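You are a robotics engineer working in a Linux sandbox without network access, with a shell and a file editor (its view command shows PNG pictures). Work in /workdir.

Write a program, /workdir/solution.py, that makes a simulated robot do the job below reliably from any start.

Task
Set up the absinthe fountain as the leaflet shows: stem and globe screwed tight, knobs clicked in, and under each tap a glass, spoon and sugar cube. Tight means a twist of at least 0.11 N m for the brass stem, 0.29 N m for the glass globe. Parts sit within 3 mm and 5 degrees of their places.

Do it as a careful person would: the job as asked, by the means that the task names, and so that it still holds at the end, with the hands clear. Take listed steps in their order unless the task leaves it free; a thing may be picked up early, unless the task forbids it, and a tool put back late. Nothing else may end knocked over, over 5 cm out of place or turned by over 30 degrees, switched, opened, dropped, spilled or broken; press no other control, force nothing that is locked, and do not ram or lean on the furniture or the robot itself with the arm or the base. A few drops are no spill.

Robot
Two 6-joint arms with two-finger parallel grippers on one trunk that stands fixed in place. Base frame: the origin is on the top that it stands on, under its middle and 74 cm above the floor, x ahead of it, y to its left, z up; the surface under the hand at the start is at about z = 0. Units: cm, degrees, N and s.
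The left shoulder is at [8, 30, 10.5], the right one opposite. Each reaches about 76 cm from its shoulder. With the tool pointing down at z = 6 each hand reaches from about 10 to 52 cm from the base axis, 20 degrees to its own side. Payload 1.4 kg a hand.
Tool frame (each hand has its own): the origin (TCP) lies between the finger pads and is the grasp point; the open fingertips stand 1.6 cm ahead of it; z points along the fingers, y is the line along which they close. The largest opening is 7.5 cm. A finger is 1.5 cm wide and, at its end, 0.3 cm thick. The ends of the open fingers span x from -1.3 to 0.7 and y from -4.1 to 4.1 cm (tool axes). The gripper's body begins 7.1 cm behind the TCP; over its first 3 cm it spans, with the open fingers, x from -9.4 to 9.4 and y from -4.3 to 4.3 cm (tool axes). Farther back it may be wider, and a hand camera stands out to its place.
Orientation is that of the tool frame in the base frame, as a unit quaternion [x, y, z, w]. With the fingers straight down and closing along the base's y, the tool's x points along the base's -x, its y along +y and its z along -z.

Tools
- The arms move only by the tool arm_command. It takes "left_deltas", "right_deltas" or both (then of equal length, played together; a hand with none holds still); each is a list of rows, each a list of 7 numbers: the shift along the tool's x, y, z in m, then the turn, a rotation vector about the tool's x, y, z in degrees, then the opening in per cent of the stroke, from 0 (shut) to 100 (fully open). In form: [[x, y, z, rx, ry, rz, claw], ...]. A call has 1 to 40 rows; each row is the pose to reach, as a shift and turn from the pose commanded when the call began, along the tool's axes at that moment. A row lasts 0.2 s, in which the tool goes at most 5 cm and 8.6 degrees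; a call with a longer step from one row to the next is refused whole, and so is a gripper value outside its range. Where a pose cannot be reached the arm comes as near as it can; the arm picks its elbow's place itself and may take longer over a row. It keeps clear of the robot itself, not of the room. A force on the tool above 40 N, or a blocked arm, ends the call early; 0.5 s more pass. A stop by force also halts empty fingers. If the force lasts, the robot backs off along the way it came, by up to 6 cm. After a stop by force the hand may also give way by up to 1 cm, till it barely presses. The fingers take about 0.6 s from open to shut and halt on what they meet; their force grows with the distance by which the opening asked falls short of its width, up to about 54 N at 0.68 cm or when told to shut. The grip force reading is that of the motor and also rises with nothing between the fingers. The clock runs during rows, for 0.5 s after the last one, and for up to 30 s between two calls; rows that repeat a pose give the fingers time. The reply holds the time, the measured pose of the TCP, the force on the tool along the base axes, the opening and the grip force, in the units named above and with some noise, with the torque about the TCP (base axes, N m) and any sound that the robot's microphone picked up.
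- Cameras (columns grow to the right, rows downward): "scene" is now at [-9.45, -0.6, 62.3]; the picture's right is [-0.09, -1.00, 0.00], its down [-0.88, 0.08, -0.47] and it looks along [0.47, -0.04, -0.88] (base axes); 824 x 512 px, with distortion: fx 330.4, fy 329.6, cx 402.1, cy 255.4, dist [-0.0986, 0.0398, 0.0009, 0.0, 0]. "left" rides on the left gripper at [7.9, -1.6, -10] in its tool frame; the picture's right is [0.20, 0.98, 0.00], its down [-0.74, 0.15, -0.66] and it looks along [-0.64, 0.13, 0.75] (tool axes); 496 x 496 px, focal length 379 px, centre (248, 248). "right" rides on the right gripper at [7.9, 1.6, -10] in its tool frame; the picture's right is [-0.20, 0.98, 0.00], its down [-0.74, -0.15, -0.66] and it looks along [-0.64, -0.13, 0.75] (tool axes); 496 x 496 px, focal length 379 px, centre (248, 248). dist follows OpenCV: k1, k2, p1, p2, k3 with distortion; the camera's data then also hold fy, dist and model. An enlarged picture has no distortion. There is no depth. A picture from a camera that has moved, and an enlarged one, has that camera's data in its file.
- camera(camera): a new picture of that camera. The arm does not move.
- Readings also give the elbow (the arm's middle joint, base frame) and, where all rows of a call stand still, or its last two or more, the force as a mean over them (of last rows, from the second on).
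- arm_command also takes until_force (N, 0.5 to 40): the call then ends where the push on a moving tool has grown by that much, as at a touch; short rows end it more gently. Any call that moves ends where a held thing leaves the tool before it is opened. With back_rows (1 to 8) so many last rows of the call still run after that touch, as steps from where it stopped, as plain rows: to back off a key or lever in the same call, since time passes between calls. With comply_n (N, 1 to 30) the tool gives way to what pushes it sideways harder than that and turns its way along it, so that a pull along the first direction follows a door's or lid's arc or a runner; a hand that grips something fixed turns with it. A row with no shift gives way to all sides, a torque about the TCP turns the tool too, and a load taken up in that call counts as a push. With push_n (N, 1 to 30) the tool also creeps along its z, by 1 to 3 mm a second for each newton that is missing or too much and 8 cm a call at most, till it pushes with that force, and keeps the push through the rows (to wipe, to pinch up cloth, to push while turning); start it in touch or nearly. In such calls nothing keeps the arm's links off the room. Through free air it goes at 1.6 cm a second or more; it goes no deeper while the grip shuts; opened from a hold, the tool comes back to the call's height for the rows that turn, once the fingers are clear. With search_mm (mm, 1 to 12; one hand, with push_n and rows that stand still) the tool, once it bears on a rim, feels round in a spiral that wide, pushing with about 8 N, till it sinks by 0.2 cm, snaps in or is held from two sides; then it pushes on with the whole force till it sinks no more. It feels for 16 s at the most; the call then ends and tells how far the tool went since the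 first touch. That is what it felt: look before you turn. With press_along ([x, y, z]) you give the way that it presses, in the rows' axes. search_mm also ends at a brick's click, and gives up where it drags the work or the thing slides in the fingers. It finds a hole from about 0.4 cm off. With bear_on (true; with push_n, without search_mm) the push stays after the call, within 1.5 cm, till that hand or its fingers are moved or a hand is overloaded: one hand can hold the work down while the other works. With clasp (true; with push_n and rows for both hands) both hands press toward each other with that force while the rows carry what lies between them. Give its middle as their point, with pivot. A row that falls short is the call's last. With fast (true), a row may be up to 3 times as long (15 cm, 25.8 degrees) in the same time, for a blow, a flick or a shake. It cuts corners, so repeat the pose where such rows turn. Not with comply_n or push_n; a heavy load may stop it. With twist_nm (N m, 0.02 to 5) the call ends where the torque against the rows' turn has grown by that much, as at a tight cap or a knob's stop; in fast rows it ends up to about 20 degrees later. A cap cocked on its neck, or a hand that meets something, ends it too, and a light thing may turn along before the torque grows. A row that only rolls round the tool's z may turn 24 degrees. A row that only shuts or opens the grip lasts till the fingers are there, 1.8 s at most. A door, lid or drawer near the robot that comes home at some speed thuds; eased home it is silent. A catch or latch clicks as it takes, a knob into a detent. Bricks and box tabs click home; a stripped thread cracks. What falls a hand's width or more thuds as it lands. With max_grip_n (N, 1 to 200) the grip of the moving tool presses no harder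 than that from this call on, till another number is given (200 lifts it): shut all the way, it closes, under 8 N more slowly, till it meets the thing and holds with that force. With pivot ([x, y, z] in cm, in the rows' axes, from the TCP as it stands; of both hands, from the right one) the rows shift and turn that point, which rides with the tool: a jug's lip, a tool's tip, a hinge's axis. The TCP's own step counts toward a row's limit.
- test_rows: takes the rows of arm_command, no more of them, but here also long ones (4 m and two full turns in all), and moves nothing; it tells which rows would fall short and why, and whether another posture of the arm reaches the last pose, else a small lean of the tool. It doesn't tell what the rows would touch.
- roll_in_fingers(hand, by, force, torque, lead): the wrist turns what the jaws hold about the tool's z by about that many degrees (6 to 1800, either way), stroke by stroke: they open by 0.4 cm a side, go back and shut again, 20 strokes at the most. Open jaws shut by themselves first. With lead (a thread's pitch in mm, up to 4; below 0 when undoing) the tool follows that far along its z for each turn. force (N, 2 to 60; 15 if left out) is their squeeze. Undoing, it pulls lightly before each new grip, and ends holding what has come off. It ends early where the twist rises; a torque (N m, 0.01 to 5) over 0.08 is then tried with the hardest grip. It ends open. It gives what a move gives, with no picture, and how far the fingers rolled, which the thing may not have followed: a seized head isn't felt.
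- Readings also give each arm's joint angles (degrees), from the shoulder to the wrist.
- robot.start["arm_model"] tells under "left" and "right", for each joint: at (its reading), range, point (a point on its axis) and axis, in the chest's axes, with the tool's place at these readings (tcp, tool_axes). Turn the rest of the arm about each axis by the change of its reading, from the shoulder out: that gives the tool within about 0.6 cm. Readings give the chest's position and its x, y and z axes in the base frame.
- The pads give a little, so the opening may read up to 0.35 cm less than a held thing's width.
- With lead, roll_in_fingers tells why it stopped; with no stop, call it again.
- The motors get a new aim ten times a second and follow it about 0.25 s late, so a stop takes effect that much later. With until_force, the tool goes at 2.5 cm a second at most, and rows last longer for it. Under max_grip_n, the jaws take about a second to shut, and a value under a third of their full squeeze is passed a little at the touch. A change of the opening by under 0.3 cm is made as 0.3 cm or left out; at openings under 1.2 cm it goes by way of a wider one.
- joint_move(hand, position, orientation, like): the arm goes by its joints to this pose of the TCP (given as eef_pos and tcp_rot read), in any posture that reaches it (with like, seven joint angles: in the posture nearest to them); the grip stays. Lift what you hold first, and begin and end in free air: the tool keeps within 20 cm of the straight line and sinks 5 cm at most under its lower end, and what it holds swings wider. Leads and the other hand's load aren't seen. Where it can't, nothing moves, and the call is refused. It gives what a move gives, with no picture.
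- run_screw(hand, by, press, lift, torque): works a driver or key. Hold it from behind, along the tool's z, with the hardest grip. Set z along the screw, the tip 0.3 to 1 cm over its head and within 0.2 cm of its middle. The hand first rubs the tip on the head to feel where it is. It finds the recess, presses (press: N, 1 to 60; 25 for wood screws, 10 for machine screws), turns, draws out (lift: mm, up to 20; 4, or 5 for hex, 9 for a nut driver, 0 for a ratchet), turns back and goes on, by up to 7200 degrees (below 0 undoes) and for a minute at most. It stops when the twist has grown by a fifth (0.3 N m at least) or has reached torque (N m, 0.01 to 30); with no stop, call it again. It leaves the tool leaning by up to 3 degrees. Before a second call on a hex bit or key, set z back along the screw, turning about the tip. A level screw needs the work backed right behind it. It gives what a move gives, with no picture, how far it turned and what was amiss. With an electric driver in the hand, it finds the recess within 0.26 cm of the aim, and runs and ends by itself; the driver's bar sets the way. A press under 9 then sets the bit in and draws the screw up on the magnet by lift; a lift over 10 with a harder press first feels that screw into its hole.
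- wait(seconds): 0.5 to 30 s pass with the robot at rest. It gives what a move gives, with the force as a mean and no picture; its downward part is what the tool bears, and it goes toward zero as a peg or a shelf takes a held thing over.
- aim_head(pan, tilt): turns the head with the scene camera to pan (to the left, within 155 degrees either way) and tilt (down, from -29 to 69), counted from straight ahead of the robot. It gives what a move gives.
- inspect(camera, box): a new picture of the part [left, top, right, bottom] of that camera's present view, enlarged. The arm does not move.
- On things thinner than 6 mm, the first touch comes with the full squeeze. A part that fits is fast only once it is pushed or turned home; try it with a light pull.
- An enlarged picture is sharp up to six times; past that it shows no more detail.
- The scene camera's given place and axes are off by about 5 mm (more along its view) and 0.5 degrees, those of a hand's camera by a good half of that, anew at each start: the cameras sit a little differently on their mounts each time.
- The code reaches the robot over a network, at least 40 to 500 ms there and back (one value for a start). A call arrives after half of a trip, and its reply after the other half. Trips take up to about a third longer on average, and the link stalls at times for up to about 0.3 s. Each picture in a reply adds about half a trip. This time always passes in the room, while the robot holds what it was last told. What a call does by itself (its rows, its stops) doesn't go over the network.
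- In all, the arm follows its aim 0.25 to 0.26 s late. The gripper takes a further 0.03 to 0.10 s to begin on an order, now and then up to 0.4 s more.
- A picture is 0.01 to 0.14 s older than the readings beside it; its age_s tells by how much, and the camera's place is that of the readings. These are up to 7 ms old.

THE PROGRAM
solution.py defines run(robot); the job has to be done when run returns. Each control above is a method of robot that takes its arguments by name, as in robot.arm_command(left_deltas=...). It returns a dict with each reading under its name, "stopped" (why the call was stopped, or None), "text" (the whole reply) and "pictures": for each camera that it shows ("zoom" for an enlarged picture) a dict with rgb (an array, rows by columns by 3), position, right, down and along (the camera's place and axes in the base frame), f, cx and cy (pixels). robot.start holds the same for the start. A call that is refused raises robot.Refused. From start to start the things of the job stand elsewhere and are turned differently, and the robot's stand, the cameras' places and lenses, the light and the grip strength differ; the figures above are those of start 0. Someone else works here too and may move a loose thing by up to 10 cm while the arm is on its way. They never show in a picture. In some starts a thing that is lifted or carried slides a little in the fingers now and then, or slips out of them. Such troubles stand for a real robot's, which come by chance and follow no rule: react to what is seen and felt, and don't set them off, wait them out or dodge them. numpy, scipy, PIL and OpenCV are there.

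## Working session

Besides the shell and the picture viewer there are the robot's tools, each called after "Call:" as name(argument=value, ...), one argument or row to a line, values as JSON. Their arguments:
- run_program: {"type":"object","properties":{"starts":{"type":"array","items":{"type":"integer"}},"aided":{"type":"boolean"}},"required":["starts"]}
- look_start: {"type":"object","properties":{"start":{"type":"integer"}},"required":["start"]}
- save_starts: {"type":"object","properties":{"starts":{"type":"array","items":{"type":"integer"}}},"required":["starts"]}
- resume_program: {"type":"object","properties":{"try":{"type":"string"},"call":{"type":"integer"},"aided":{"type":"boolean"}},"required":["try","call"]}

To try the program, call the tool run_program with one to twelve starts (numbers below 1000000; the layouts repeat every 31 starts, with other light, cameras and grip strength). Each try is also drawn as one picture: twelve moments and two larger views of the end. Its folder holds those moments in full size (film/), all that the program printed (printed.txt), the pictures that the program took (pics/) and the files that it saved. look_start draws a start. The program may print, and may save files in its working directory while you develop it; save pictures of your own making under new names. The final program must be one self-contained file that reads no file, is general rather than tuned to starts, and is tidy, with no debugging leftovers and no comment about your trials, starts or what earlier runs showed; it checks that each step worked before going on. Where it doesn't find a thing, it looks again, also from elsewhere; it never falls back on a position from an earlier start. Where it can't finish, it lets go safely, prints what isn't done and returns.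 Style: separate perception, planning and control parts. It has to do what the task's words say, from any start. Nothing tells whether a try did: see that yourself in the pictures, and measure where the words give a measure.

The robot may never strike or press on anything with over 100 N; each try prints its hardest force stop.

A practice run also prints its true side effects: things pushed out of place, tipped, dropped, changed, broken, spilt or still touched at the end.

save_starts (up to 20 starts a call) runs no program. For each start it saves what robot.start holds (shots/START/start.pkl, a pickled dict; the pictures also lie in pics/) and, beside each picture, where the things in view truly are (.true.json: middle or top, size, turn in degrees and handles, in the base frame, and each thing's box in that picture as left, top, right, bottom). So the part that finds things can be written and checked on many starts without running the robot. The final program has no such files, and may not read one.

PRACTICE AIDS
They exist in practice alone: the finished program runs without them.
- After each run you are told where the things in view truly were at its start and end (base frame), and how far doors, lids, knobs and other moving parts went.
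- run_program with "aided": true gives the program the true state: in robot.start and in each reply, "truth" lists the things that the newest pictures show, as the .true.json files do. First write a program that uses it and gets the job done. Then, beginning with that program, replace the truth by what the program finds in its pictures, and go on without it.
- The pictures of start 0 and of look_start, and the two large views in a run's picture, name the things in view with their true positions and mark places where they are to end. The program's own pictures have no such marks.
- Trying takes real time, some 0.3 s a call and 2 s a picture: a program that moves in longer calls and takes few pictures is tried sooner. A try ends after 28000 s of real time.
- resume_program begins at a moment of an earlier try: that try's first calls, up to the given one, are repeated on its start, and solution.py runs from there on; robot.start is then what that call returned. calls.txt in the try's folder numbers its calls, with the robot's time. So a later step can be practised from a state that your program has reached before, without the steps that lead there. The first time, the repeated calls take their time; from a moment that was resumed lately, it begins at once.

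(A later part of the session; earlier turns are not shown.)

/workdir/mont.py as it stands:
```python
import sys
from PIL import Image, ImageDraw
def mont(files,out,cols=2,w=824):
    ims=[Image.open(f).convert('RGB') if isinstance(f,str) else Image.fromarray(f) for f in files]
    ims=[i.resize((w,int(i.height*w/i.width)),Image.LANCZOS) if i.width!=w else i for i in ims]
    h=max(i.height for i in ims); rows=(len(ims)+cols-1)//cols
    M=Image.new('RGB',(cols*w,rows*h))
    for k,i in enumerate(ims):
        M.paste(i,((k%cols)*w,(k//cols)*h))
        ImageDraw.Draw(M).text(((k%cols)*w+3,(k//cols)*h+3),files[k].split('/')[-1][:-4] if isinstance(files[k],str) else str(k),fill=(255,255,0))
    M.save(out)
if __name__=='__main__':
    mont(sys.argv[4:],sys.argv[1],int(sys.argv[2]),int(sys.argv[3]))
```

```bash
cd /workdir; cat src/40_arm.py src/45_room.py; cat lg.sh; cat exp/hj.py
```

```text
# ------------------------------------------------------------------------------------------------
# Planning: the arms
# ------------------------------------------------------------------------------------------------

LOWER = np.array([-140, -88, 28, -88, -88, -118.0])
UPPER = np.array([140, 118, 175, 88, 88, 118.0])
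RAISED = np.array([0, -10, 80, 40, 0, 0.0])
PARKED = np.array([0, -24, 76, -14, 0, 0.0])
UPPER_ARM, FOREARM, WRIST = np.array([0, 0, 26.4]), np.array([-6, 0, 24.5]), np.array([0, 0, 7.4])
TOOL = np.array([4.4, 0, 16.63])

# How far an arm's readings may be off: the place and lean of its foot, then its six joints.
ARM_SPREAD = np.array([1.1, 0.7, 0.4, 0.5, 0.7, 0.3, 0.6, 0.6, 0.8, 2.6, 1.9, 2.6])
STIFFNESS = np.array([80, 80, 80, 10, 10, 10.0])   # of the joints, in N m a radian
ARM_PLAY = np.diag(np.square([0.08] * 3 + [math.radians(0.25)] * 3))


def link_frames(foot, q):
    """The frames of the six links and of the tool, for any number of postures."""
    q = np.moveaxis(np.asarray(q, float), -1, 0)
    joints = [rot_z(q[0]), shift(2, 0, 0) @ rot_y(q[1]), shift(*UPPER_ARM) @ rot_y(q[2]),
              shift(*FOREARM) @ rot_y(q[3]), shift(*WRIST) @ rot_x(q[4]), rot_z(q[5]), shift(*TOOL)]
    return list(itertools.accumulate(joints, np.matmul, initial=foot))[1:]


def joint_angles(T):
    """The postures that put the tool at poses given from the arm's foot, or as near as the arm gets."""
    wrist = T[..., :3, 3] - T[..., :3, :3] @ TOOL
    swing = np.degrees(np.arctan2(wrist[..., 1], wrist[..., 0]))
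    M = rot_z(-swing) @ T
    pitch = (np.arctan2(M[..., 0, 2], M[..., 2, 2]) + 1) % (2 * np.pi) - 1
    ahead, high = norm(wrist[..., :2]) - 2 - WRIST[2] * np.sin(pitch), wrist[..., 2] - WRIST[2] * np.cos(pitch)
    a, b = norm(UPPER_ARM), norm(FOREARM)
    bend = np.arccos(np.clip((ahead ** 2 + high ** 2 - a * a - b * b) / (2 * a * b), -1, 1))
    shoulder = np.arctan2(ahead, high) - np.arctan2(b * np.sin(bend), a + b * np.cos(bend))
    elbow = bend + math.atan2(-FOREARM[0], FOREARM[2])
    rest = [shoulder, elbow, pitch - shoulder - elbow, -np.arcsin(np.clip(M[..., 1, 2], -1, 1)),
            np.arctan2(M[..., 1, 0], M[..., 1, 1])]
    return np.stack([swing] + [np.degrees(angle) for angle in rest], -1)


def joint_room(q):
    return np.minimum(q - LOWER, UPPER - q).min(-1)


class Arm:
    """One arm: its readings, and what the cameras have shown about where it truly is."""

    def __init__(self, name, side):
        self.name, self.side = name, side
        self.foot = shift(6, 30 * side, 10.5)
        self.error, self.doubt = np.zeros(len(ARM_SPREAD)), np.diag(ARM_SPREAD ** 2)
        self.slack = np.eye(4)
        self.frame = Frame()
        self.lens = Frame(parent=self.frame)
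        self.q = self.reading = self.width = self.aim = None
        self.held = self.grip = self.source = None   # what it holds, how, and where that was taken from
        self.seat = None                             # the held thing's pose in the hand, and its covariance
        self.opening, self.engaged = OPENING, False
        self.snags, self.mishaps = [], []            # postures in which it met something, or anything went wrong
        self.palm = Thing("palm", self.frame, PALM)
        self.pedestal = Thing("pedestal", Frame(self.foot), PEDESTAL)
        self.guard = Thing("guard", Frame(self.foot), GUARD)
        self.lens_mount = Thing("lens mount", self.frame, lens_mount_shape(side))
        self.link_shapes = [Shape().solid(rod(a - 0.7 * r * unit(np.subtract(b, a)),
                                              b + 0.7 * r * unit(np.subtract(b, a)), r))
                            for _, a, b, r in LINKS]

    def read(self, reply):
        self.reading = pose_of(Rotation.from_quat(reply[self.name + "_tcp_rot"]).as_matrix(),
                               reply[self.name + "_eef_pos"])
        self.width = reply[self.name + "_width"]
        self._update()

    def _update(self):
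        self.q = self._posture(self.error)
        self.frame.reset(self.present())

    def _foot_as_read(self, error):
        return self.foot @ from_twist(np.concatenate([error[:3], np.radians(error[3:6])]))

    def _posture(self, error):
        """The true posture behind the present reading, if that has these errors."""
        return joint_angles(inverse(self._foot_as_read(error)) @ self.reading @ self.slack) - error[6:]

    def as_read(self, q):
        """What the tool's pose reads as when the arm truly stands in a posture."""
        return link_frames(self._foot_as_read(self.error), q + self.error[6:])[-1] @ inverse(self.slack)

    def links(self, q):
        return link_frames(self.foot, q)

    def tool(self, q):
        return self.links(q)[-1]

    def present(self):
        return self.tool(self.q)

    def solve(self, T):
        return joint_angles(inverse(self.foot) @ T)

    def room(self, q):
        """Degrees left to a joint's limit, truly and as read, or till the wrist is over the arm's foot."""
        pitches = np.radians(np.cumsum(q[..., 1:4], -1))
        links = np.array([UPPER_ARM, FOREARM, WRIST])
        out = 2 + np.sin(pitches) @ links[:, 2] + np.cos(pitches) @ links[:, 0]
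        return np.min([joint_room(q), joint_room(self.solve(self.as_read(q))) + 0.5, 2 * (out - 8.5)], 0)

    def _screws(self, q, point):
        """How each joint (rows) shifts a point of the tool, in m, and turns the tool."""
        frames = self.links(q)
        axes = np.stack([frame[..., :3, k] for frame, k in zip(frames, (2, 1, 1, 1, 0, 2))], -2)
        levers = point - np.stack([frame[..., :3, 3] for frame in frames[:6]], -2)
        return np.concatenate([np.cross(axes, levers / 100), axes], -1)

    def pressing(self, q, point, down, twist=0):
        """What to command so that the soft joints, held at q, press down on a point and twist clockwise."""
        return q - np.degrees(self._screws(q, point) @ [0, 0, down, 0, 0, twist] / STIFFNESS)

    def _sensitivity(self):
        """How the tool's true pose changes with each of the errors."""
        reading, columns = self.as_read(self.q), []
        for nudge in 0.01 * np.eye(len(self.error)):
            error = self.error + nudge
            changed = link_frames(self._foot_as_read(error), self.q + error[6:])[-1] @ inverse(self.slack)
            columns.append(to_twist(inverse(changed) @ reading) / 0.01)
        return np.column_stack(columns)

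    def loosen(self):
        """Frees the tool's frame for a fit, as far as it is in doubt."""
        self.slack = np.eye(4)
        self._update()
        J = self._sensitivity()
        self.frame.reset(spread=J @ self.doubt @ J.T + ARM_PLAY)

    def learn(self):
        """Takes what a fit made of the tool's frame into the arm's model; the slack takes the rest."""
        frame = self.frame
        gain = self.doubt @ self._sensitivity().T @ np.linalg.inv(frame.covariance)
        self.error = self.error + gain @ to_twist(inverse(frame.expected) @ frame.pose)
        self.doubt = self.doubt - gain @ (frame.covariance - frame.posterior) @ gain.T
        self.doubt = self.doubt + np.diag((0.02 * ARM_SPREAD) ** 2)
        self.slack = inverse(self.reading) @ self.as_read(self.solve(frame.pose))
        self._update()

    def fingers(self):
        return Thing("fingers", self.frame, fingers_shape(round(self.width, 1)))

    def _body(self, q, frame):
        frames = self.links(q)
        links = [Thing("link", Frame(frames[link[0]]), shape) for link, shape in zip(LINKS, self.link_shapes)]
        hand = [Thing(part.kind, frame, part.shape) for part in (self.palm, self.lens_mount, self.fingers())]
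        return hand + links + [self.pedestal]

    def body(self):
        """The arm as it stands now, as things."""
        return self._body(self.q, self.frame)

    def parked_body(self):
        return self._body(PARKED, Frame(self.tool(PARKED)))


# ------------------------------------------------------------------------------------------------
# Planning: clearance and paths
# ------------------------------------------------------------------------------------------------

TRAVEL_GAP = 1.5     # kept from everything on the way
FAR = 4.0            # clearances are not told apart beyond this
EFFORT = np.array([0.5, 0.5, 0.4, 0.25, 0.2, 0.12])   # cm that a degree of each joint may move the hand
POLE = Thing("pole", Frame(), Shape().solid(rod((0, 0, 0), (0, 0, 3), 6))
             .solid(np.vstack([rod((0, 0, 0), (0, 0, 30), 3.5), rod((-9, 0, 55), (-9, 0, 70), 9)])))


def fence(x, y):
    return Thing("fence", Frame(), Shape().solid(box_corners(x, y, (-10, 200))))


def flank(y):
    """Room for whatever may stand on the table between these limits: low things in front, a leaflet behind."""
    profile = (14, -10), (14, 10.5), (23, 14), (66, 28), (200, 28), (200, -10)
    return Thing("fence", Frame(), Shape().solid([(x, side, z) for x, z in profile for side in y]))


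REACH = np.array([(-3, -105), (71, 105)])        # two corners of the area in which the arms work
UNSEEN = flank((-200, 200))                      # where things may stand that are not found yet
TALL = ("glass", "globe")                        # parts that an arm could knock over
STANDING = Thing("fence", Frame(), Shape().solid(box_corners((14, 200), (-200, 200), (-10, 11.5))))   # room for them


def link_balls():
    rows = []
    for link, a, b, radius in LINKS:
        count = int(norm(np.subtract(b, a)) / radius) + 2
        rows.append((link, np.linspace(a, b, count), np.full(count, radius)))
    return rows


LINK_BALLS = link_balls()


def distances(things, points, radii, floor=0):
    """The least distance from each row of balls to the things and the table."""
    least = np.minimum((points[..., 2] - radii).min(-1) - floor, FAR)
    low, high = (points - radii[:, None]).min(1) - FAR, (points + radii[:, None]).max(1) + FAR
    for thing in things:
        corners = thing.corners()
        rows = np.flatnonzero(((low < corners.max(0)) & (high > corners.min(0))).all(1))
        if len(rows):
            local = apply(inverse(thing.pose), points[rows])
            outside = np.maximum(np.maximum(thing.shape.bounds[0] - local, local - thing.shape.bounds[1]), 0)
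            boxed = norm(outside) - radii
            row, ball = np.nonzero(boxed < least[rows, None].clip(0.01))
            found = thing.shape.distance(local[row, ball]) - radii[ball]
            np.minimum.at(least, rows[row], np.where(outside[row, ball].any(1),
                                                     np.maximum(found, boxed[row, ball]), found))
    return least


class Space:
    """The free space of one arm among things that stand still."""

    def __init__(self, arm, things):
        self.arm, self.things = arm, list(things) + [POLE]
        self.least_room = min(arm.room(arm.q) - 0.5, 0)

    def clearance(self, q, width, load=None):
        """For each posture, the least distance of the arm, and of a load's points, from anything."""
        q = np.atleast_2d(q)
        result = np.full(len(q), -9.0)
        good = self.arm.room(q) > self.least_room
        if not good.any():
            return result
        frames = self.arm.links(q[good])
        balls = [finger_balls(round(width, 1)), hand_balls(self.arm.side)]
        balls = np.vstack(balls + ([] if load is None else [np.column_stack([load, np.zeros(len(load))])]))
        hand, radii = apply(frames[-1], balls[:, :3]), balls[:, 3]
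        links = [apply(frames[link], centres) for link, centres, _ in LINK_BALLS]
        limbs = np.concatenate([links[0][:, 2:]] + links[1:], 1)
        limb_radii = np.concatenate([r for _, _, r in LINK_BALLS])[2:]
        from_shoulder = apply(inverse(frames[1]), hand)
        from_shoulder[..., 2] -= from_shoulder[..., 2].clip(0, UPPER_ARM[2])
        result[good] = np.min([distances(self.things + [self.arm.pedestal, self.arm.guard], hand, radii),
                               distances(self.things, limbs, limb_radii) - 0.5,
                               (norm(from_shoulder) - radii).min(1) - LINKS[0][3]], 0)
        for snag in self.arm.snags:
            result = np.minimum(result, norm((q - snag) * EFFORT) / 2 - 0.3)
        return result

    def shades(self, q, point, eye):
        """In which postures the arm hides a point from an eye."""
        frames, hand = self.arm.links(q), hand_balls(self.arm.side)
        centres = [apply(frames[-1], hand[:, :3])] + [apply(frames[link], c) for link, c, _ in LINK_BALLS]
        radii = np.concatenate([hand[:, 3]] + [r for _, _, r in LINK_BALLS])
        return (norm(np.cross(np.concatenate(centres, 1) - point, unit(eye - point))) < radii + 0.5).any(1)

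    def levelled(self, q, upright):
        """Postures near q in which a way given in the tool frame points straight up."""
        if upright is None:
            return q
        T = self.arm.tool(q)
        way = T[:, :3, :3] @ upright
        turn = unit(np.cross(way, UP)) * np.arccos(way[:, 2:].clip(-1, 1))
        T[:, :3, :3] = Rotation.from_rotvec(turn).as_matrix() @ T[:, :3, :3]
        return self.arm.solve(T)

    def leg(self, a, b, upright):
        """Postures from a to b, close enough together for a check."""
        share = np.linspace(0, 1, int(np.abs(b - a) @ EFFORT) + 3)[:, None]
        q = a + share * (b - a)
        level = self.levelled(q, upright)
        return level + (1 - share) * (a - level[0]) + share * (b - level[-1])

    def path(self, start, goal, width, load=None, upright=None):
        """Legs of postures that lead from start to goal, or None. Two trees grow till they meet."""
        random, ends = np.random.default_rng(0), np.array([start, goal])
        end_gaps, end_points = self.clearance(ends, width, load).clip(-1), self.arm.tool(ends)[:, :3, 3]

        def stretch(a, b):
            """The free beginning of the leg from a to b, and whether that is all of it."""
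            q = self.leg(a, b, upright)
            away = norm(self.arm.tool(q)[:, None, :3, 3] - end_points)
            needed = np.minimum((end_gaps - 0.15 + 0.25 * away).min(1), TRAVEL_GAP)
            free = (self.clearance(q[1:], width, load) >= needed[1:]) & (np.abs(np.diff(q, axis=0)).max(1) < 20)
            return (q, True) if free.all() else (q[:free.argmin() + 1], False)

        def nearest(tree, q):
            return tree[norm((np.array([branch[-1] for branch in tree]) - q) * EFFORT).argmin()]

        if stretch(start, goal)[1]:
            return [self.leg(start, goal, upright)]
        trees, routes = ([[start]], [[goal]]), []
        for turn in range(900):
            if len(routes) >= (4 if turn < 150 else 1):
                break
            tree, other = trees[turn % 2], trees[1 - turn % 2]
            targets = start + (random.random((12, 1)) * 1.6 - 0.3).clip(0, 1) * (goal - start)
            targets += random.normal(size=(12, 6)) * random.random((12, 1)) * [35, 25, 25, 35, 30, 30]
            targets[:, 1] -= 25 * random.random(12)
            targets = self.levelled(targets.clip(LOWER + 4, UPPER - 4), upright)
            target = targets[(self.clearance(targets, width, load) > TRAVEL_GAP + 1).argmax()]
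            branch = nearest(tree, target)
            q, whole = stretch(branch[-1], target)
            if not whole and (len(q) < 5 or not stretch(branch[-1], target := q[len(q) * 2 // 3])[1]):
                continue
            tree.append(branch + [target])
            for facing in (other[0], nearest(other, target)):
                if stretch(target, facing[-1])[1]:
                    routes.append((tree[-1] + facing[::-1])[::-1 if turn % 2 else 1])
                    break
        for route in routes:
            for i in range(len(route)):
                j = next((j for j in range(len(route) - 1, i + 1, -1) if stretch(route[i], route[j])[1]), i + 1)
                del route[i + 1:j]
        best = min(routes, key=lambda r: (norm(np.diff(r, axis=0) * EFFORT) + 6).sum(), default=None)
        return best and [self.leg(a, b, upright) for a, b in zip(best, best[1:])]
#!/bin/bash
# lg.sh run from to [pattern to drop]
awk -v a=$2 -v b=$3 '{ if (match($0,/^\[[0-9]+\]/)) n=substr($0,2,RLENGTH-2)+0; if (n>=a && n<=b) print }' runs/$1/log.txt | grep -v -E "${4:-cand|agree}" | cut -c1-${W:-200}

# ---- development harness ----
import pickle,os,time,sys,traceback,types
np.set_printoptions(precision=2,suppress=True,linewidth=200)
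KIND={'marble base':'base','brass stem':'stem','brass crossarm':'crossarm','green tap knob':'knob','absinthe glass':'glass','glass globe':'globe','brass lid':'lid','slotted spoon':'spoon','sugar cube':'cube'}
def log(*a,**k): print(f'[{SPY.n}]',*a,file=open('log.txt','a'),**k)
def say(*a): print(f'[{SPY.n}]',*a); log(*a)
class Spy:
    def __init__(s,robot): s.r=robot; s.start=robot.start; s.Refused=robot.Refused; s.n=0; s.truth=[]; s.last=robot.start; s.head=[]; s.base=None
    def __getattr__(s,name):
        if name.startswith('__'): raise AttributeError(name)
        def f(**k):
            s.n+=1; r=getattr(s.r,name)(**k); s.last=r
            if r.get('truth'):
                s.truth=r['truth']
                if k.get('camera')=='scene': s.head=r['truth']
                s.base=next((np.array(t['centre']) for t in s.truth if 'marble' in t['name']),s.base)
            if r.get('stopped'): log('stopped:',r['stopped'])
            x=[l for l in r.get('text','').split('\n') if l and not l.startswith(('left_','right_','left joints','right joints','stops so','chest','head','time','stopped'))]
            if x and name=='arm_command': log('NOTE',x)
            return r
        return f
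def draw(view,things,others=()):
    im=view.rgb.copy()
    for th in things:
        t=Trace(view,th,list(others)+list(things),300)
        if len(t):
            for p,r in zip(view.project(t.points())[0]-.5,t.rim): cv2.circle(im,(int(p[0]*16),int(p[1]*16)),11,(0,255,255) if r else (255,0,255),-1,cv2.LINE_AA,4)
    return im
_Fit=Fit; SPY=None; JOB=None
class Fit(_Fit):
    quiet=False
    def __init__(s,pairs,others=(),*a,**k):
        before={id(t):t.pose for _,t in pairs}; t0=time.process_time()
        super().__init__(pairs,others,*a,**k)
        if SPY is None or Fit.quiet or not pairs: return
        views=list({id(v):v for v,_ in pairs}.values()); os.makedirs('fits',exist_ok=True)
        if not os.path.exists(f'fits/{SPY.n:04d}.jpg'):
            ims=[draw(v,[t for w,t in pairs if w is v],s.others) for v in views[:3]]; h=max(i.shape[0] for i in ims)
            cv2.imwrite(f'fits/{SPY.n:04d}.jpg',np.hstack([np.pad(i,((0,h-i.shape[0]),(0,0),(0,0))) for i in ims])[...,::-1],[1,80])
        things=list({id(t):t for _,t in pairs}.values())
        log(f'   fit {time.process_time()-t0:.1f}s',*[f"{t.kind} {'/'.join('%.2f'%s.support(t,v) for v in views)} mv {gap(before[id(t)],t.pose)[0]:.2f},{gap(before[id(t)],t.pose)[1]:.1f};" for t in things],*[f'tool {to_twist(inverse(a.frame.expected)@a.frame.pose)*[1,1,1,57,57,57]}' for a in JOB.rig.arms if a.frame in s.frames])
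_agreement=agreement
def agreement(views,thing,others):
    r=_agreement(views,thing,others); log(f'      agree {thing.kind} {r[0]:.2f} seen {r[1]:.2f}'); return r
_revise=revise
def revise(views,thing,others,spread):
    p0=thing.pose; tr=truth_of(thing)
    if tr is not None and thing in others:
        os.makedirs('smp',exist_ok=True); keep=[(v.rgb,v._blurred,v._slopes) for v in views]
        for v in views: v.rgb,v._blurred,v._slopes=cv2.imencode('.jpg',v.rgb,[1,96,cv2.IMWRITE_JPEG_SAMPLING_FACTOR,cv2.IMWRITE_JPEG_SAMPLING_FACTOR_444])[1],{},{}
        class P(pickle.Pickler):
            def persistent_id(s,o): return next((k for k,v in SHAPES.items() if v is o),None) if isinstance(o,Shape) else None
        P(open(f'smp/{SPY.n:04d}_{others.index(thing):02d}_{thing.kind}.pkl','wb')).dump((views,thing,others,spread,tr,held(thing)))
        for v,k in zip(views,keep): v.rgb,v._blurred,v._slopes=k
    was,Fit.quiet=Fit.quiet,True; r=_revise(views,thing,others,spread); Fit.quiet=was; g=gap(p0,thing.pose)
    if held(thing) or g[0]>0 or r[0]<0.5: log(f'    revise {thing.kind} {r[0]:.2f} seen {r[1]:.2f}',f'MOVED {g[0]:.2f},{g[1]:.1f}' if g[0]>0 else '',f'est-true {thing.middle-tr}' if tr is not None else '',*[f'w {a.width}' for a in JOB.rig.arms if a.held is thing])
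    return r
def held(thing): return any(a.held is thing for a in JOB.rig.arms)
def truth_of(thing):
    c=[np.array(t['centre']) for t in SPY.truth+SPY.head if KIND.get(t['name'])==thing.kind and norm(t['centre']-thing.middle)<2.5]
    if not c or SPY.base is None: return None
    return c[0]+(JOB.base.position-SPY.base)*[1,1,0]
def wrap_method(cls,name,before=None,after=None):
    old=getattr(cls,name)
    def f(s,*a,**k):
        if before: before(s,*a,**k)
        r=old(s,*a,**k)
        if after: after(s,r,*a,**k)
        return r
    setattr(cls,name,f)
def brief(x):
    if isinstance(x,Thing): return f'{x.kind}{x.middle.round(1)}'
    if isinstance(x,Arm): return x.name
    if isinstance(x,Hold): return f'{x.arm.name} tilt {180-lean(x.grasp):.0f} at {x.grasp[:3,3].round(1)}'
    if isinstance(x,(int,float)): return f'{x:.2f}'
    if isinstance(x,Goal): return f'goal{x.pose[:3,3].round(1)}'
    return ''
for _n in 'measure abandon close_views calibrate reach take carry line_up lower feel_in let_go set_down swing click screw tighten park rise'.split():
    wrap_method(Hands,_n,lambda s,*a,_n=_n,**k: log(_n,*map(brief,a)))
def _ease(s,r,arm,q,*a,**k): log('      ease F',r.get(arm.name+'_mean force',r[arm.name+'_contact_force']),'M',r[arm.name+'_torque'],'tcp',arm.present()[:3,3],'yaw %.1f'%heading(arm.present()[:3,1]))
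wrap_method(Rig,'ease',None,_ease)
def _q(s,*a,**k): Fit.quiet=True
def _ex(s,r,thing,known,any_way): Fit.quiet=False; log(f'   cand {thing.kind} {r:.2f}',thing.middle.round(1))
wrap_method(Sight,'examine',_q,_ex)
def save(name):
    os.makedirs('ck',exist_ok=True); r=JOB.rig.robot; JOB.rig.robot=None; pickle.dump((SPY.n,JOB),open(f'ck/{name}.pkl','wb')); JOB.rig.robot=r
def _start(s,place): save(f'{SPY.n:04d}'); log('== PLACE',place and place.kind,f'cpu {time.process_time():.0f}')
wrap_method(Job,'find_all',_start)
wrap_method(Job,'look_again',lambda s: say('look again',s.scout.missing()),lambda s,r: say('still missing',s.scout.missing()))
def true_errors():
    b=[t for t in SPY.head if 'marble' in t['name']]
    if not b: return {}
    b=b[0]; yaw=b['yaw']+180*round(wrap(heading(JOB.base.pose[:3,0])-b['yaw'])/180); B=shift(*b['centre'][:2],0)@rot_z(yaw); out={}
    for p in JOB.places:
        want=apply(p.pose,SHAPES[p.kind].bounds.mean(0)*[0,1,1]); c=[(norm(apply(inverse(B),t['centre'])-want),i,t) for i,t in enumerate(SPY.head) if KIND.get(t['name'])==p.kind]
        if p.thing and c:
            t=min(c)[2]; out[p]=f"{(apply(inverse(B),t['centre'])-want).round(2)}"+(f"{wrap(t['yaw']-yaw,90):.1f}" if len(TURNS[p.kind])<5 else '')+f"t{t['tilt']:.0f}"
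    return out
def _rev(s,r,arm=None):
    tr=true_errors(); L=[]
    for p in s.places:
        if p.thing:
            c,P=p.carrier(s.base); m=SHAPES[p.kind].bounds.mean(0); d=apply(inverse(s.base.pose),apply(p.thing.pose,m))-apply(p.pose,m)
            L.append(f"{p.kind}{'' if p.done else '!'} {d.round(2)}{p.error(s.base)[1]:.1f}"+(f' TRUE {tr[p]}' if p in tr else ''))
    log('REVIEW',*L,sep='\n        ')
wrap_method(Job,'review',None,_rev)
wrap_method(Job,'examine',lambda s,p: say('examine',p.kind),lambda s,r,p: say('  ->',p.done,p.thing and np.round(p.error(s.base),2),true_errors().get(p)))
wrap_method(Hands,'shut_on',None,lambda s,r,t,h: log('   width',h.arm.width))
wrap_method(Job,'fill',None,lambda s,r,p: print(f'{p.kind}@{SPY.n}',end=' '))
def _rec(s,e,*a):
    tb=e.__traceback__; w=[]
    while tb: w+=[tb.tb_frame.f_code.co_name]*(tb.tb_frame.f_code.co_name!='f'); tb=tb.tb_next
    say('  ^ at','>'.join(w[1:])); log('SETBACK',e); save(f'{SPY.n:04d}x')
wrap_method(Job,'recover',_rec)
_m=types.ModuleType('sol'); sys.modules['sol']=_m
for _n,_v in list(globals().items()):
    if isinstance(_v,type) and _v.__module__==__name__: _v.__module__='sol'; setattr(_m,_v.__name__,_v)
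def run(robot):
    global SPY,JOB
    SPY=Spy(robot); t0=time.time()
    try:
        if robot.start['time_s']>0:
            SPY.n,JOB=pickle.load(open('/workdir/runs/'+open('/workdir/resume.txt').read().strip(),'rb')); JOB.rig.robot=SPY; JOB.rig._note(robot.start)
        else:
            JOB=Job(SPY); JOB.rig.park_both()
        JOB.run()
    except Exception as e:
        print('CRASH',''.join(traceback.format_exc().splitlines(True)[-7:])); log(traceback.format_exc()); save('crash')
    print(f'\nEND calls {SPY.n} real {time.time()-t0:.0f}s cpu {time.process_time():.0f}s sim {SPY.last.get("time_s")}')
```

```bash
cd /workdir; W=190 ./lg.sh 056_start25 455 560 | head -120; ls runs/056_start25/fits | awk '$1>="0470" && $1<="0540"' | tr '\n' ' '; ls runs/056_start25/ck; cat exp/world.py
```

```text
[457]    fit 0.1s spoon 0.77 mv 0.04,0.1;
[457]    fit 0.6s base 0.62/0.00 mv 0.00,0.0; stem 0.73/0.00 mv 0.01,0.0; glass 0.74/0.88 mv 0.00,0.0; spoon 0.68/0.77 mv 0.09,0.1; tool [-0.01  0.06  0.02 -0.09  0.05 -0.03]
[457]     revise spoon 0.73 seen 1.64   w 0.94
[464]    fit 0.1s spoon 0.77 mv 0.05,0.2;
[464]    fit 0.5s base 0.63/0.00 mv 0.00,0.0; stem 0.73/0.00 mv 0.01,0.0; glass 0.75/0.88 mv 0.00,0.0; spoon 0.68/0.76 mv 0.14,0.1; tool [-0.02  0.1   0.04 -0.17  0.14 -0.03]
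[464]     revise spoon 0.73 seen 1.64   w 0.94
[471]    fit 0.1s spoon 0.76 mv 0.10,0.2;
[471]    fit 0.5s base 0.63/0.00 mv 0.00,0.0; stem 0.73/0.00 mv 0.00,0.0; glass 0.75/0.87 mv 0.00,0.0; spoon 0.68/0.76 mv 0.06,0.2; tool [-0.   -0.01 -0.03 -0.07  0.03 -0.03]
[471]     revise spoon 0.73 seen 1.65   w 0.94
[471] lower right goal[32.3  8.4 12.2] 0.10
[476] let_go right 
[480]    fit 1.0s base 0.67/0.00 mv 0.01,0.1; stem 0.71/0.00 mv 0.02,0.1; glass 0.64/0.80 mv 0.03,0.1; glass 0.68/0.00 mv 0.01,0.1; spoon 0.64/0.76 mv 0.05,0.7; spoon 0.77/0.00 mv 0.02,0.1; 
[480]     revise stem 0.69 seen 1.00 MOVED 0.00,0.0 
[480]     revise glass 0.68 seen 0.96 MOVED 0.01,0.0 
[480]     revise glass 0.67 seen 0.81 MOVED 0.01,0.0 
[480]     revise spoon 0.70 seen 1.72 MOVED 0.03,0.1 
[480]     revise spoon 0.78 seen 1.00 MOVED 0.02,0.1 
[480]
        REVIEW
        stem [0.01 0.   0.13]0.1
        glass [-0.12 -0.03  0.  ]0.1
        glass [-0.09 -0.03 -0.  ]0.1
        spoon [-0.09 -0.02  0.  ]0.7
        spoon [-0.03 -0.07  0.  ]0.1
[480] == PLACE cube cpu 217
[482] park right
[483] take cube[46.5 10.3  1.2] left tilt 12 at [ 0.3 -0.   2.4]
[483] reach cube[46.5 10.3  1.2] left tilt 12 at [ 0.3 -0.   2.4] 
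[486]    fit 0.3s cube 0.73/0.68 mv 0.05,0.3; tool [-0.    0.1   0.13 -0.01  0.18  0.12]
[490]    width 1.58
[495]    fit 0.1s cube 0.76 mv 0.07,2.5;
[495]    fit 0.1s cube 0.60/0.76 mv 0.12,2.2; tool [-0.08  0.01  0.02 -0.01 -0.05 -0.02]
[495]     revise cube 0.72 seen 1.13   w 1.58
[495] carry left goal[13.1 12.  12.4]
[496] line_up left goal[13.1 12.  12.4] 0.70 
[498]    fit 0.1s cube 0.75 mv 0.04,0.3;
[498]    fit 0.6s base 0.71/0.82 mv 0.01,0.1; stem 0.00/0.68 mv 0.08,0.1; spoon 0.67/0.67 mv 0.06,0.1; cube 0.00/0.75 mv 0.08,0.2; tool [-0.02  0.05  0.03 -0.11 -0.14  0.08]
[498]     revise cube 0.75 seen 0.88   w 1.58
[504]    fit 0.1s cube 0.72 mv 0.04,0.3;
[504]    fit 0.6s base 0.72/0.82 mv 0.01,0.0; stem 0.00/0.69 mv 0.01,0.1; spoon 0.61/0.66 mv 0.02,0.1; cube 0.00/0.73 mv 0.09,0.3; tool [-0.07 -0.07  0.03  0.03 -0.19  0.28]
[504]     revise cube 0.74 seen 0.86   w 1.58
[507]    fit 0.1s cube 0.71 mv 0.06,0.2;
[507]    fit 0.5s base 0.72/0.82 mv 0.01,0.0; stem 0.00/0.70 mv 0.00,0.0; spoon 0.62/0.66 mv 0.01,0.0; cube 0.00/0.71 mv 0.05,0.1; tool [-0.04 -0.05  0.03  0.01 -0.14  0.14]
[507]     revise cube 0.71 seen 0.89   w 1.58
[507] lower left goal[13.1 12.  12.4] 0.10
[510] let_go left
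[514]    fit 1.3s base 0.63/0.83 mv 0.03,0.2; stem 0.00/0.67 mv 0.05,0.2; glass 0.70/0.00 mv 0.18,0.2; glass 0.70/0.71 mv 0.04,0.2; spoon 0.00/0.00 mv 0.08,0.2; spoon 0.61/0.68 mv 0.05,0.4; 
[514]     revise stem 0.70 seen 0.79 MOVED 0.00,0.0 
[514]     revise glass 0.71 seen 0.14 MOVED 0.01,0.2 
[514]     revise glass 0.70 seen 1.35 MOVED 0.01,0.2 
[514]     revise spoon 0.00 seen 0.00 MOVED 0.00,0.0 
[514]     revise spoon 0.66 seen 1.04 MOVED 0.01,0.0 
[514]     revise cube 0.68 seen 1.00 MOVED 0.01,0.1 
[514] examine glass
[514] close_views glass[32.6  8.4  7.2] 
[514] park right
[516]    fit 0.3s base 0.85 mv 0.00,0.0; stem 0.73 mv 0.00,0.0; glass 0.00 mv 0.00,0.0; spoon 0.66 mv 0.10,0.1; spoon 0.00 mv 0.00,0.0; cube 0.00 mv 0.00,0.0; tool [-0.01 -0.03  0.02 -0.13  
[519]    fit 0.3s base 0.86 mv 0.00,0.0; stem 0.67 mv 0.01,0.0; glass 0.00 mv 0.00,0.0; spoon 0.76 mv 0.02,0.2; spoon 0.00 mv 0.00,0.0; cube 0.00 mv 0.00,0.0; tool [-0.02 -0.04  0.03  0.02 -
[520]    fit 0.8s base 0.79/0.80 mv 0.00,0.0; stem 0.73/0.00 mv 0.01,0.0; glass 0.00/0.00 mv 0.01,0.0; spoon 0.73/0.73 mv 0.01,0.0; spoon 0.00/0.00 mv 0.01,0.0; cube 0.00/0.00 mv 0.01,0.0; g
[520]     revise glass 0.71 seen 1.70 MOVED 0.00,0.0 
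[520]   -> True [0.05 0.15] None
[520]
        REVIEW
        stem [-0.02 -0.02  0.04]0.1
        glass [-0.05 -0.   -0.  ]0.1
        glass [-0.09  0.01 -0.  ]0.1
        spoon [-0.03  0.08  0.01]0.8
        spoon [-0.    0.01  0.02]0.4
        cube [-0.15  0.01  0.  ]0.4
[520] == PLACE cube cpu 228
[521] park right
[521] take cube[46.9 14.7  1.2] left tilt 15 at [0.3 0.  2.4]
[521] reach cube[46.9 14.7  1.2] left tilt 15 at [0.3 0.  2.4] 
[524]    fit 0.2s cube 0.76/0.67 mv 0.03,0.4; tool [-0.07  0.02  0.05  0.11 -0.   -0.01]
[527]    width 1.55
[531]    fit 0.1s cube 0.63 mv 0.18,0.5;
[531]    fit 0.1s cube 0.72/0.63 mv 0.11,0.4; tool [-0.08  0.02 -0.04  0.1  -0.01 -0.02]
[531]     revise cube 0.69 seen 1.67   w 1.55
[531] carry left goal[32.3  8.4 12.4]
[532] line_up left goal[32.3  8.4 12.4] 0.70 
[534]    fit 0.1s cube 0.68 mv 0.05,0.3;
[534]    fit 0.6s base 0.61/0.79 mv 0.00,0.1; stem 0.70/0.70 mv 0.01,0.1; spoon 0.00/0.00 mv 0.03,0.1; cube 0.73/0.66 mv 0.25,0.2; tool [-0.27 -0.02 -0.02 -0.05 -0.08 -0.2 ]
[534]     revise cube 0.70 seen 1.56   w 1.55
[539]    fit 0.1s cube 0.70 mv 0.08,0.5;
[539]    fit 0.6s base 0.65/0.80 mv 0.00,0.0; stem 0.73/0.69 mv 0.01,0.0; spoon 0.00/0.00 mv 0.01,0.0; cube 0.68/0.70 mv 0.18,0.1; tool [-0.17  0.04 -0.02  0.02 -0.05 -0.07]
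[539]     revise cube 0.70 seen 1.44   w 1.55
[539] lower left goal[32.3  8.4 12.4] 0.10
[544] let_go left
[548]    fit 1.7s base 0.65/0.81 mv 0.03,0.1; stem 0.71/0.68 mv 0.04,0.1; glass 0.58/0.80 mv 0.03,0.1; glass 0.71/0.00 mv 0.02,0.1; spoon 0.00/0.00 mv 0.05,0.1; spoon 0.77/0.00 mv 0.04,0.4; 
[548]     revise stem 0.68 seen 1.66 MOVED 0.00,0.1 
[548]     revise glass 0.67 seen 1.32 MOVED 0.02,0.1 
[548]     revise glass 0.67 seen 0.93 MOVED 0.01,0.1 
[548]     revise spoon 0.14 seen 1.68 MOVED 0.01,0.0 
[548]     revise spoon 0.76 seen 0.89 MOVED 0.01,0.0 
[548]     revise cube 0.16 seen 1.95 MOVED 0.01,0.0 
[548]     revise cube 0.72 seen 1.00 MOVED 0.01,0.0 
[548] examine spoon
[548] close_views spoon[32.8 10.6 12.3] 
[548] park right
[550]    fit 0.4s base 0.84 mv 0.00,0.0; stem 0.79 mv 0.00,0.0; glass 0.59 mv 0.01,0.0; glass 0.00 mv 0.00,0.0; spoon 0.00 mv 0.01,0.0; cube 0.00 mv 0.01,0.0; cube 0.00 mv 0.01,0.0; tool [-0
[553]    fit 0.4s base 0.87 mv 0.00,0.1; stem 0.75 mv 0.01,0.1; glass 0.59 mv 0.01,0.1; glass 0.00 mv 0.00,0.1; spoon 0.00 mv 0.01,0.1; cube 0.00 mv 0.01,0.1; cube 0.00 mv 0.01,0.1; tool [ 0
[554]    fit 1.0s base 0.79/0.72 mv 0.00,0.0; stem 0.75/0.73 mv 0.01,0.1; glass 0.70/0.68 mv 0.00,0.0; glass 0.00/0.00 mv 0.01,0.0; spoon 0.00/0.00 mv 0.01,0.0; cube 0.00/0.00 mv 0.01,0.0; c
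[554]     revise spoon 0.11 seen 1.69 MOVED 0.01,0.0 
[554]   -> False None None
[554] examine cube
[554] close_views cube[32.3  8.4 13.2] 
[554] park right
[556]    fit 0.3s base 0.85 mv 0.01,0.1; stem 0.76 mv 0.01,0.1; glass 0.62 mv 0.02,0.1; glass 0.00 mv 0.00,0.1; spoon 0.00 mv 0.01,0.1; cube 0.00 mv 0.01,0.1; tool [-0.09 -0.1  -0.11  0.12 -
[559]    fit 0.3s base 0.85 mv 0.00,0.0; stem 0.79 mv 0.02,0.0; glass 0.75 mv 0.00,0.1; glass 0.00 mv 0.01,0.0; spoon 0.00 mv 0.01,0.0; cube 0.00 mv 0.01,0.0; tool [-0.04 -0.13  0.02  0.02 -
[560]    fit 0.6s base 0.81/0.00 mv 0.00,0.0; stem 0.00/0.00 mv 0.00,0.0; glass 0.83/0.83 mv 0.00,0.1; glass 0.00/0.00 mv 0.00,0.0; spoon 0.00/0.00 mv 0.01,0.0; cube 0.00/0.00 mv 0.01,0.0; c
[560]     revise cube 0.12 seen 2.00 MOVED 0.01,0.0 
[560]   -> False None None
[560]
        REVIEW
        stem [-0.01 -0.02  0.04]0.0
        glass [-0.07 -0.02  0.  ]0.2
        glass [-0.07 -0.02 -0.  ]0.1
        spoon [ 0.01 -0.06  0.02]0.2
        cube [-0.13 -0.06  0.  ]1.0
[560]   ^ at fill
0471.jpg 0480.jpg 0486.jpg 0495.jpg 0498.jpg 0504.jpg 0507.jpg 0514.jpg 0516.jpg 0519.jpg 0520.jpg 0524.jpg 0531.jpg 0534.jpg 0539.jpg 0004.pkl
0064.pkl
0064x.pkl
0107x.pkl
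0130.pkl
0159x.pkl
0162.pkl
0252.pkl
0304.pkl
0339.pkl
0397.pkl
0438.pkl
0438x.pkl
0480.pkl
0520.pkl
0560.pkl
0560x.pkl
0677x.pkl
0679.pkl
0721.pkl
0822.pkl
0822x.pkl
0915.pkl
0915x.pkl
0999.pkl
0999x.pkl
1000.pkl
1000x.pkl
1001.pkl
1001x.pkl
1002.pkl
1002x.pkl
1003.pkl
1003x.pkl
1004.pkl
1004x.pkl
1005.pkl
1005x.pkl
1006.pkl
1006x.pkl
1007.pkl
1007x.pkl
1008.pkl
1008x.pkl
1009.pkl
1009x.pkl
1010.pkl
1010x.pkl
1011x.pkl
from dev import *
KIND.update({'small wooden block':'block','spoon rest':'rest','sugar dish':'dish','pick block':'pick block'})
class FakeRig:
    def __init__(s):
        s.arms=[Arm('left',1),Arm('right',-1)]; s.head_pose=shift(-9,0,62)
        for a in s.arms:
            a.q=PARKED.copy(); a.reading=a.as_read(a.q); a.width=7.5; a.frame.reset(a.present())
    def other(s,a): return s.arms[a is s.arms[0]]
def world(s):
    truth=pickle.load(open(f'/workdir/data/survey{s}.pkl','rb'))[0]; things=[]
    for t in truth:
        k=KIND.get(t['name']); c=np.array(t['centre'])
        if k is None: continue
        if k in('stem','knob'): T=shift(*c)@rot_z(t['yaw'])@rot_y(t['tilt'])@shift(0,0,-t['size'][2]/2)
        else: T=shift(c[0],c[1],t['foot_top_z'][0])@rot_z(t['yaw'])@shift(0,2.38*(k=='spoon'),0)
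        th=Thing(k,Frame()); stand(th,T,.1,1); things.append(th)
    b=[t.position[1] for t in things if t.kind=='block']
    things.append(Thing('leaflet',Frame(shift(53,(b[0] if b else -71.5)+22.5,0))))
    return things
def goals(base,flip=0):
    R=rot_z(flip); top=BOSS_TOP+STEM_COLLAR
    g=[('stem',shift(0,0,STUD_TOP),6,shift(0,0,BOSS_TOP))]
    for x in(-1,1): g.append(('glass',shift(x*RING_X,0,SLAB_TOP),0,None))
    for x in(-1,1): g.append(('spoon',R@shift(x*RING_X,0,SLAB_TOP+GLASS_HEIGHT),0,None))
    for x in(-1,1): g.append(('cube',shift(x*RING_X,0,SLAB_TOP+GLASS_HEIGHT+.2),0,None))
    g.append(('crossarm',shift(0,0,top),0,None))
    for x in(-1,1): g.append(('knob',shift(x*SOCKET_X,0,top+SOCKET_TOP-KNOB_PIN),0,None))
    g.append(('globe',shift(0,0,BOSS_TOP+STEM_TOP),4,shift(0,0,top+3)))
    g.append(('lid',shift(0,0,top+3+GLOBE_HEIGHT-LID_PLUG),0,None))
    return g
top=BOSS_TOP+STEM_COLLAR
def goals(flip=0):
    g=[('stem',shift(0,0,4.35),2.3)]
    for x in(-1,1): g.append(('glass',shift(x*RING_X,0,SLAB_TOP),2))
    for x in(-1,1): g.append(('spoon',shift(x*RING_X,0,SLAB_TOP+GLASS_HEIGHT)@rot_z(flip),1.5))
    for x in(-1,1): g.append(('cube',shift(x*RING_X,0,SLAB_TOP+GLASS_HEIGHT+.2),1.5))
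    g.append(('crossarm',shift(0,0,top),5.3))
    for x in(-1,1): g.append(('knob',shift(x*SOCKET_X,0,top+SOCKET_TOP-KNOB_PIN),2.6))
    g.append(('globe',shift(0,0,top+3.3),2))
    g.append(('lid',shift(0,0,top+3+GLOBE_HEIGHT-LID_PLUG),2))
    return g
def why(space,grip,tools,lift,n=3):
    arm=space.arm; rows=[]; sh=tools.shape[:2]; tools=tools.reshape(-1,4,4); st=[(0,0,grip.opening),(0,lift,grip.width),(grip.back,0,grip.opening)]
    qs=[arm.solve(shift(0,0,u)@tools@shift(0,0,-b)) for b,u,w in st]
    room=np.min([np.minimum(arm.room(q),80-np.abs(np.nan_to_num(q[:,4]))) for q in qs],0)
    ok=np.flatnonzero(room>1.6)
    if not len(ok): i=room.argmax(); print('    ',arm.name,'ik only: room %.1f'%room[i],divmod(i,sh[1]),[q[i].round() for q in qs]); return
    g=np.array([space.clearance(q[ok],s[2]) for q,s in zip(qs,st)])
    for k in np.argsort(-g.min(0))[:n]:
        i=ok[k]; j=g[:,k].argmin(); fr=[(Space(arm,[t]).clearance(qs[j][i],st[j][2])[0],t.kind) for t in space.things]; own=Space(arm,[]).clearance(qs[j][i],st[j][2])[0]
        print('    ',arm.name,divmod(int(i),sh[1]),'room %.1f'%room[i],g[:,k],qs[j][i].round(),'own %.2f'%own,[(round(a,1),b) for a,b in fr if a<own-1e-3 and a<.6])
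def table_of(things):
    pts=np.array([t.position[:2] for t in things if t.kind in GRIPS or t.kind in('base','block','rest','dish')]); h=ConvexHull(pts).equations
    g=np.array(list(itertools.product(np.arange(14,52,4.),np.arange(-100,100,4.))))
    return g[(g@h[:,:2].T+h[:,2]).max(1)<3]
def goal_of(base,kind,P,lift):
    t=TURNS[kind]
    if kind=='lid': return Goal([P@shift(0,0,2.8*np.sin(np.radians(l)))@t@rot_y(-l) for l in(0,6,12)],base,lift,np.repeat([0,2,5],36))
    return Goal(P@t,base,lift)
```

```bash
cd /workdir; R=runs/056_start25; python mont.py t.png 2 900 $R/fits/0480.jpg $R/fits/0486.jpg $R/fits/0498.jpg $R/fits/0514.jpg $R/fits/0516.jpg $R/fits/0519.jpg; sed -n 476,500p $R/calls.txt | cut -c1-200
```

```text
476 958.8 s arm_command
477 960.3 s arm_command
478 962.2 s arm_command
479 962.4 s inspect
480 962.7 s camera
481 966.0 s inspect
482 966.6 s inspect
483 973.5 s arm_command
484 980.1 s arm_command
485 980.3 s inspect
486 980.6 s camera
487 982.6 s arm_command
488 984.4 s arm_command
489 985.4 s arm_command
490 987.3 s arm_command
491 989.0 s arm_command
492 990.1 s arm_command
493 991.2 s arm_command
494 991.4 s inspect
495 991.7 s camera
496 999.1 s arm_command
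497 999.3 s inspect
498 999.6 s camera
499 1002.1 s arm_command
500 1003.2 s arm_command
```

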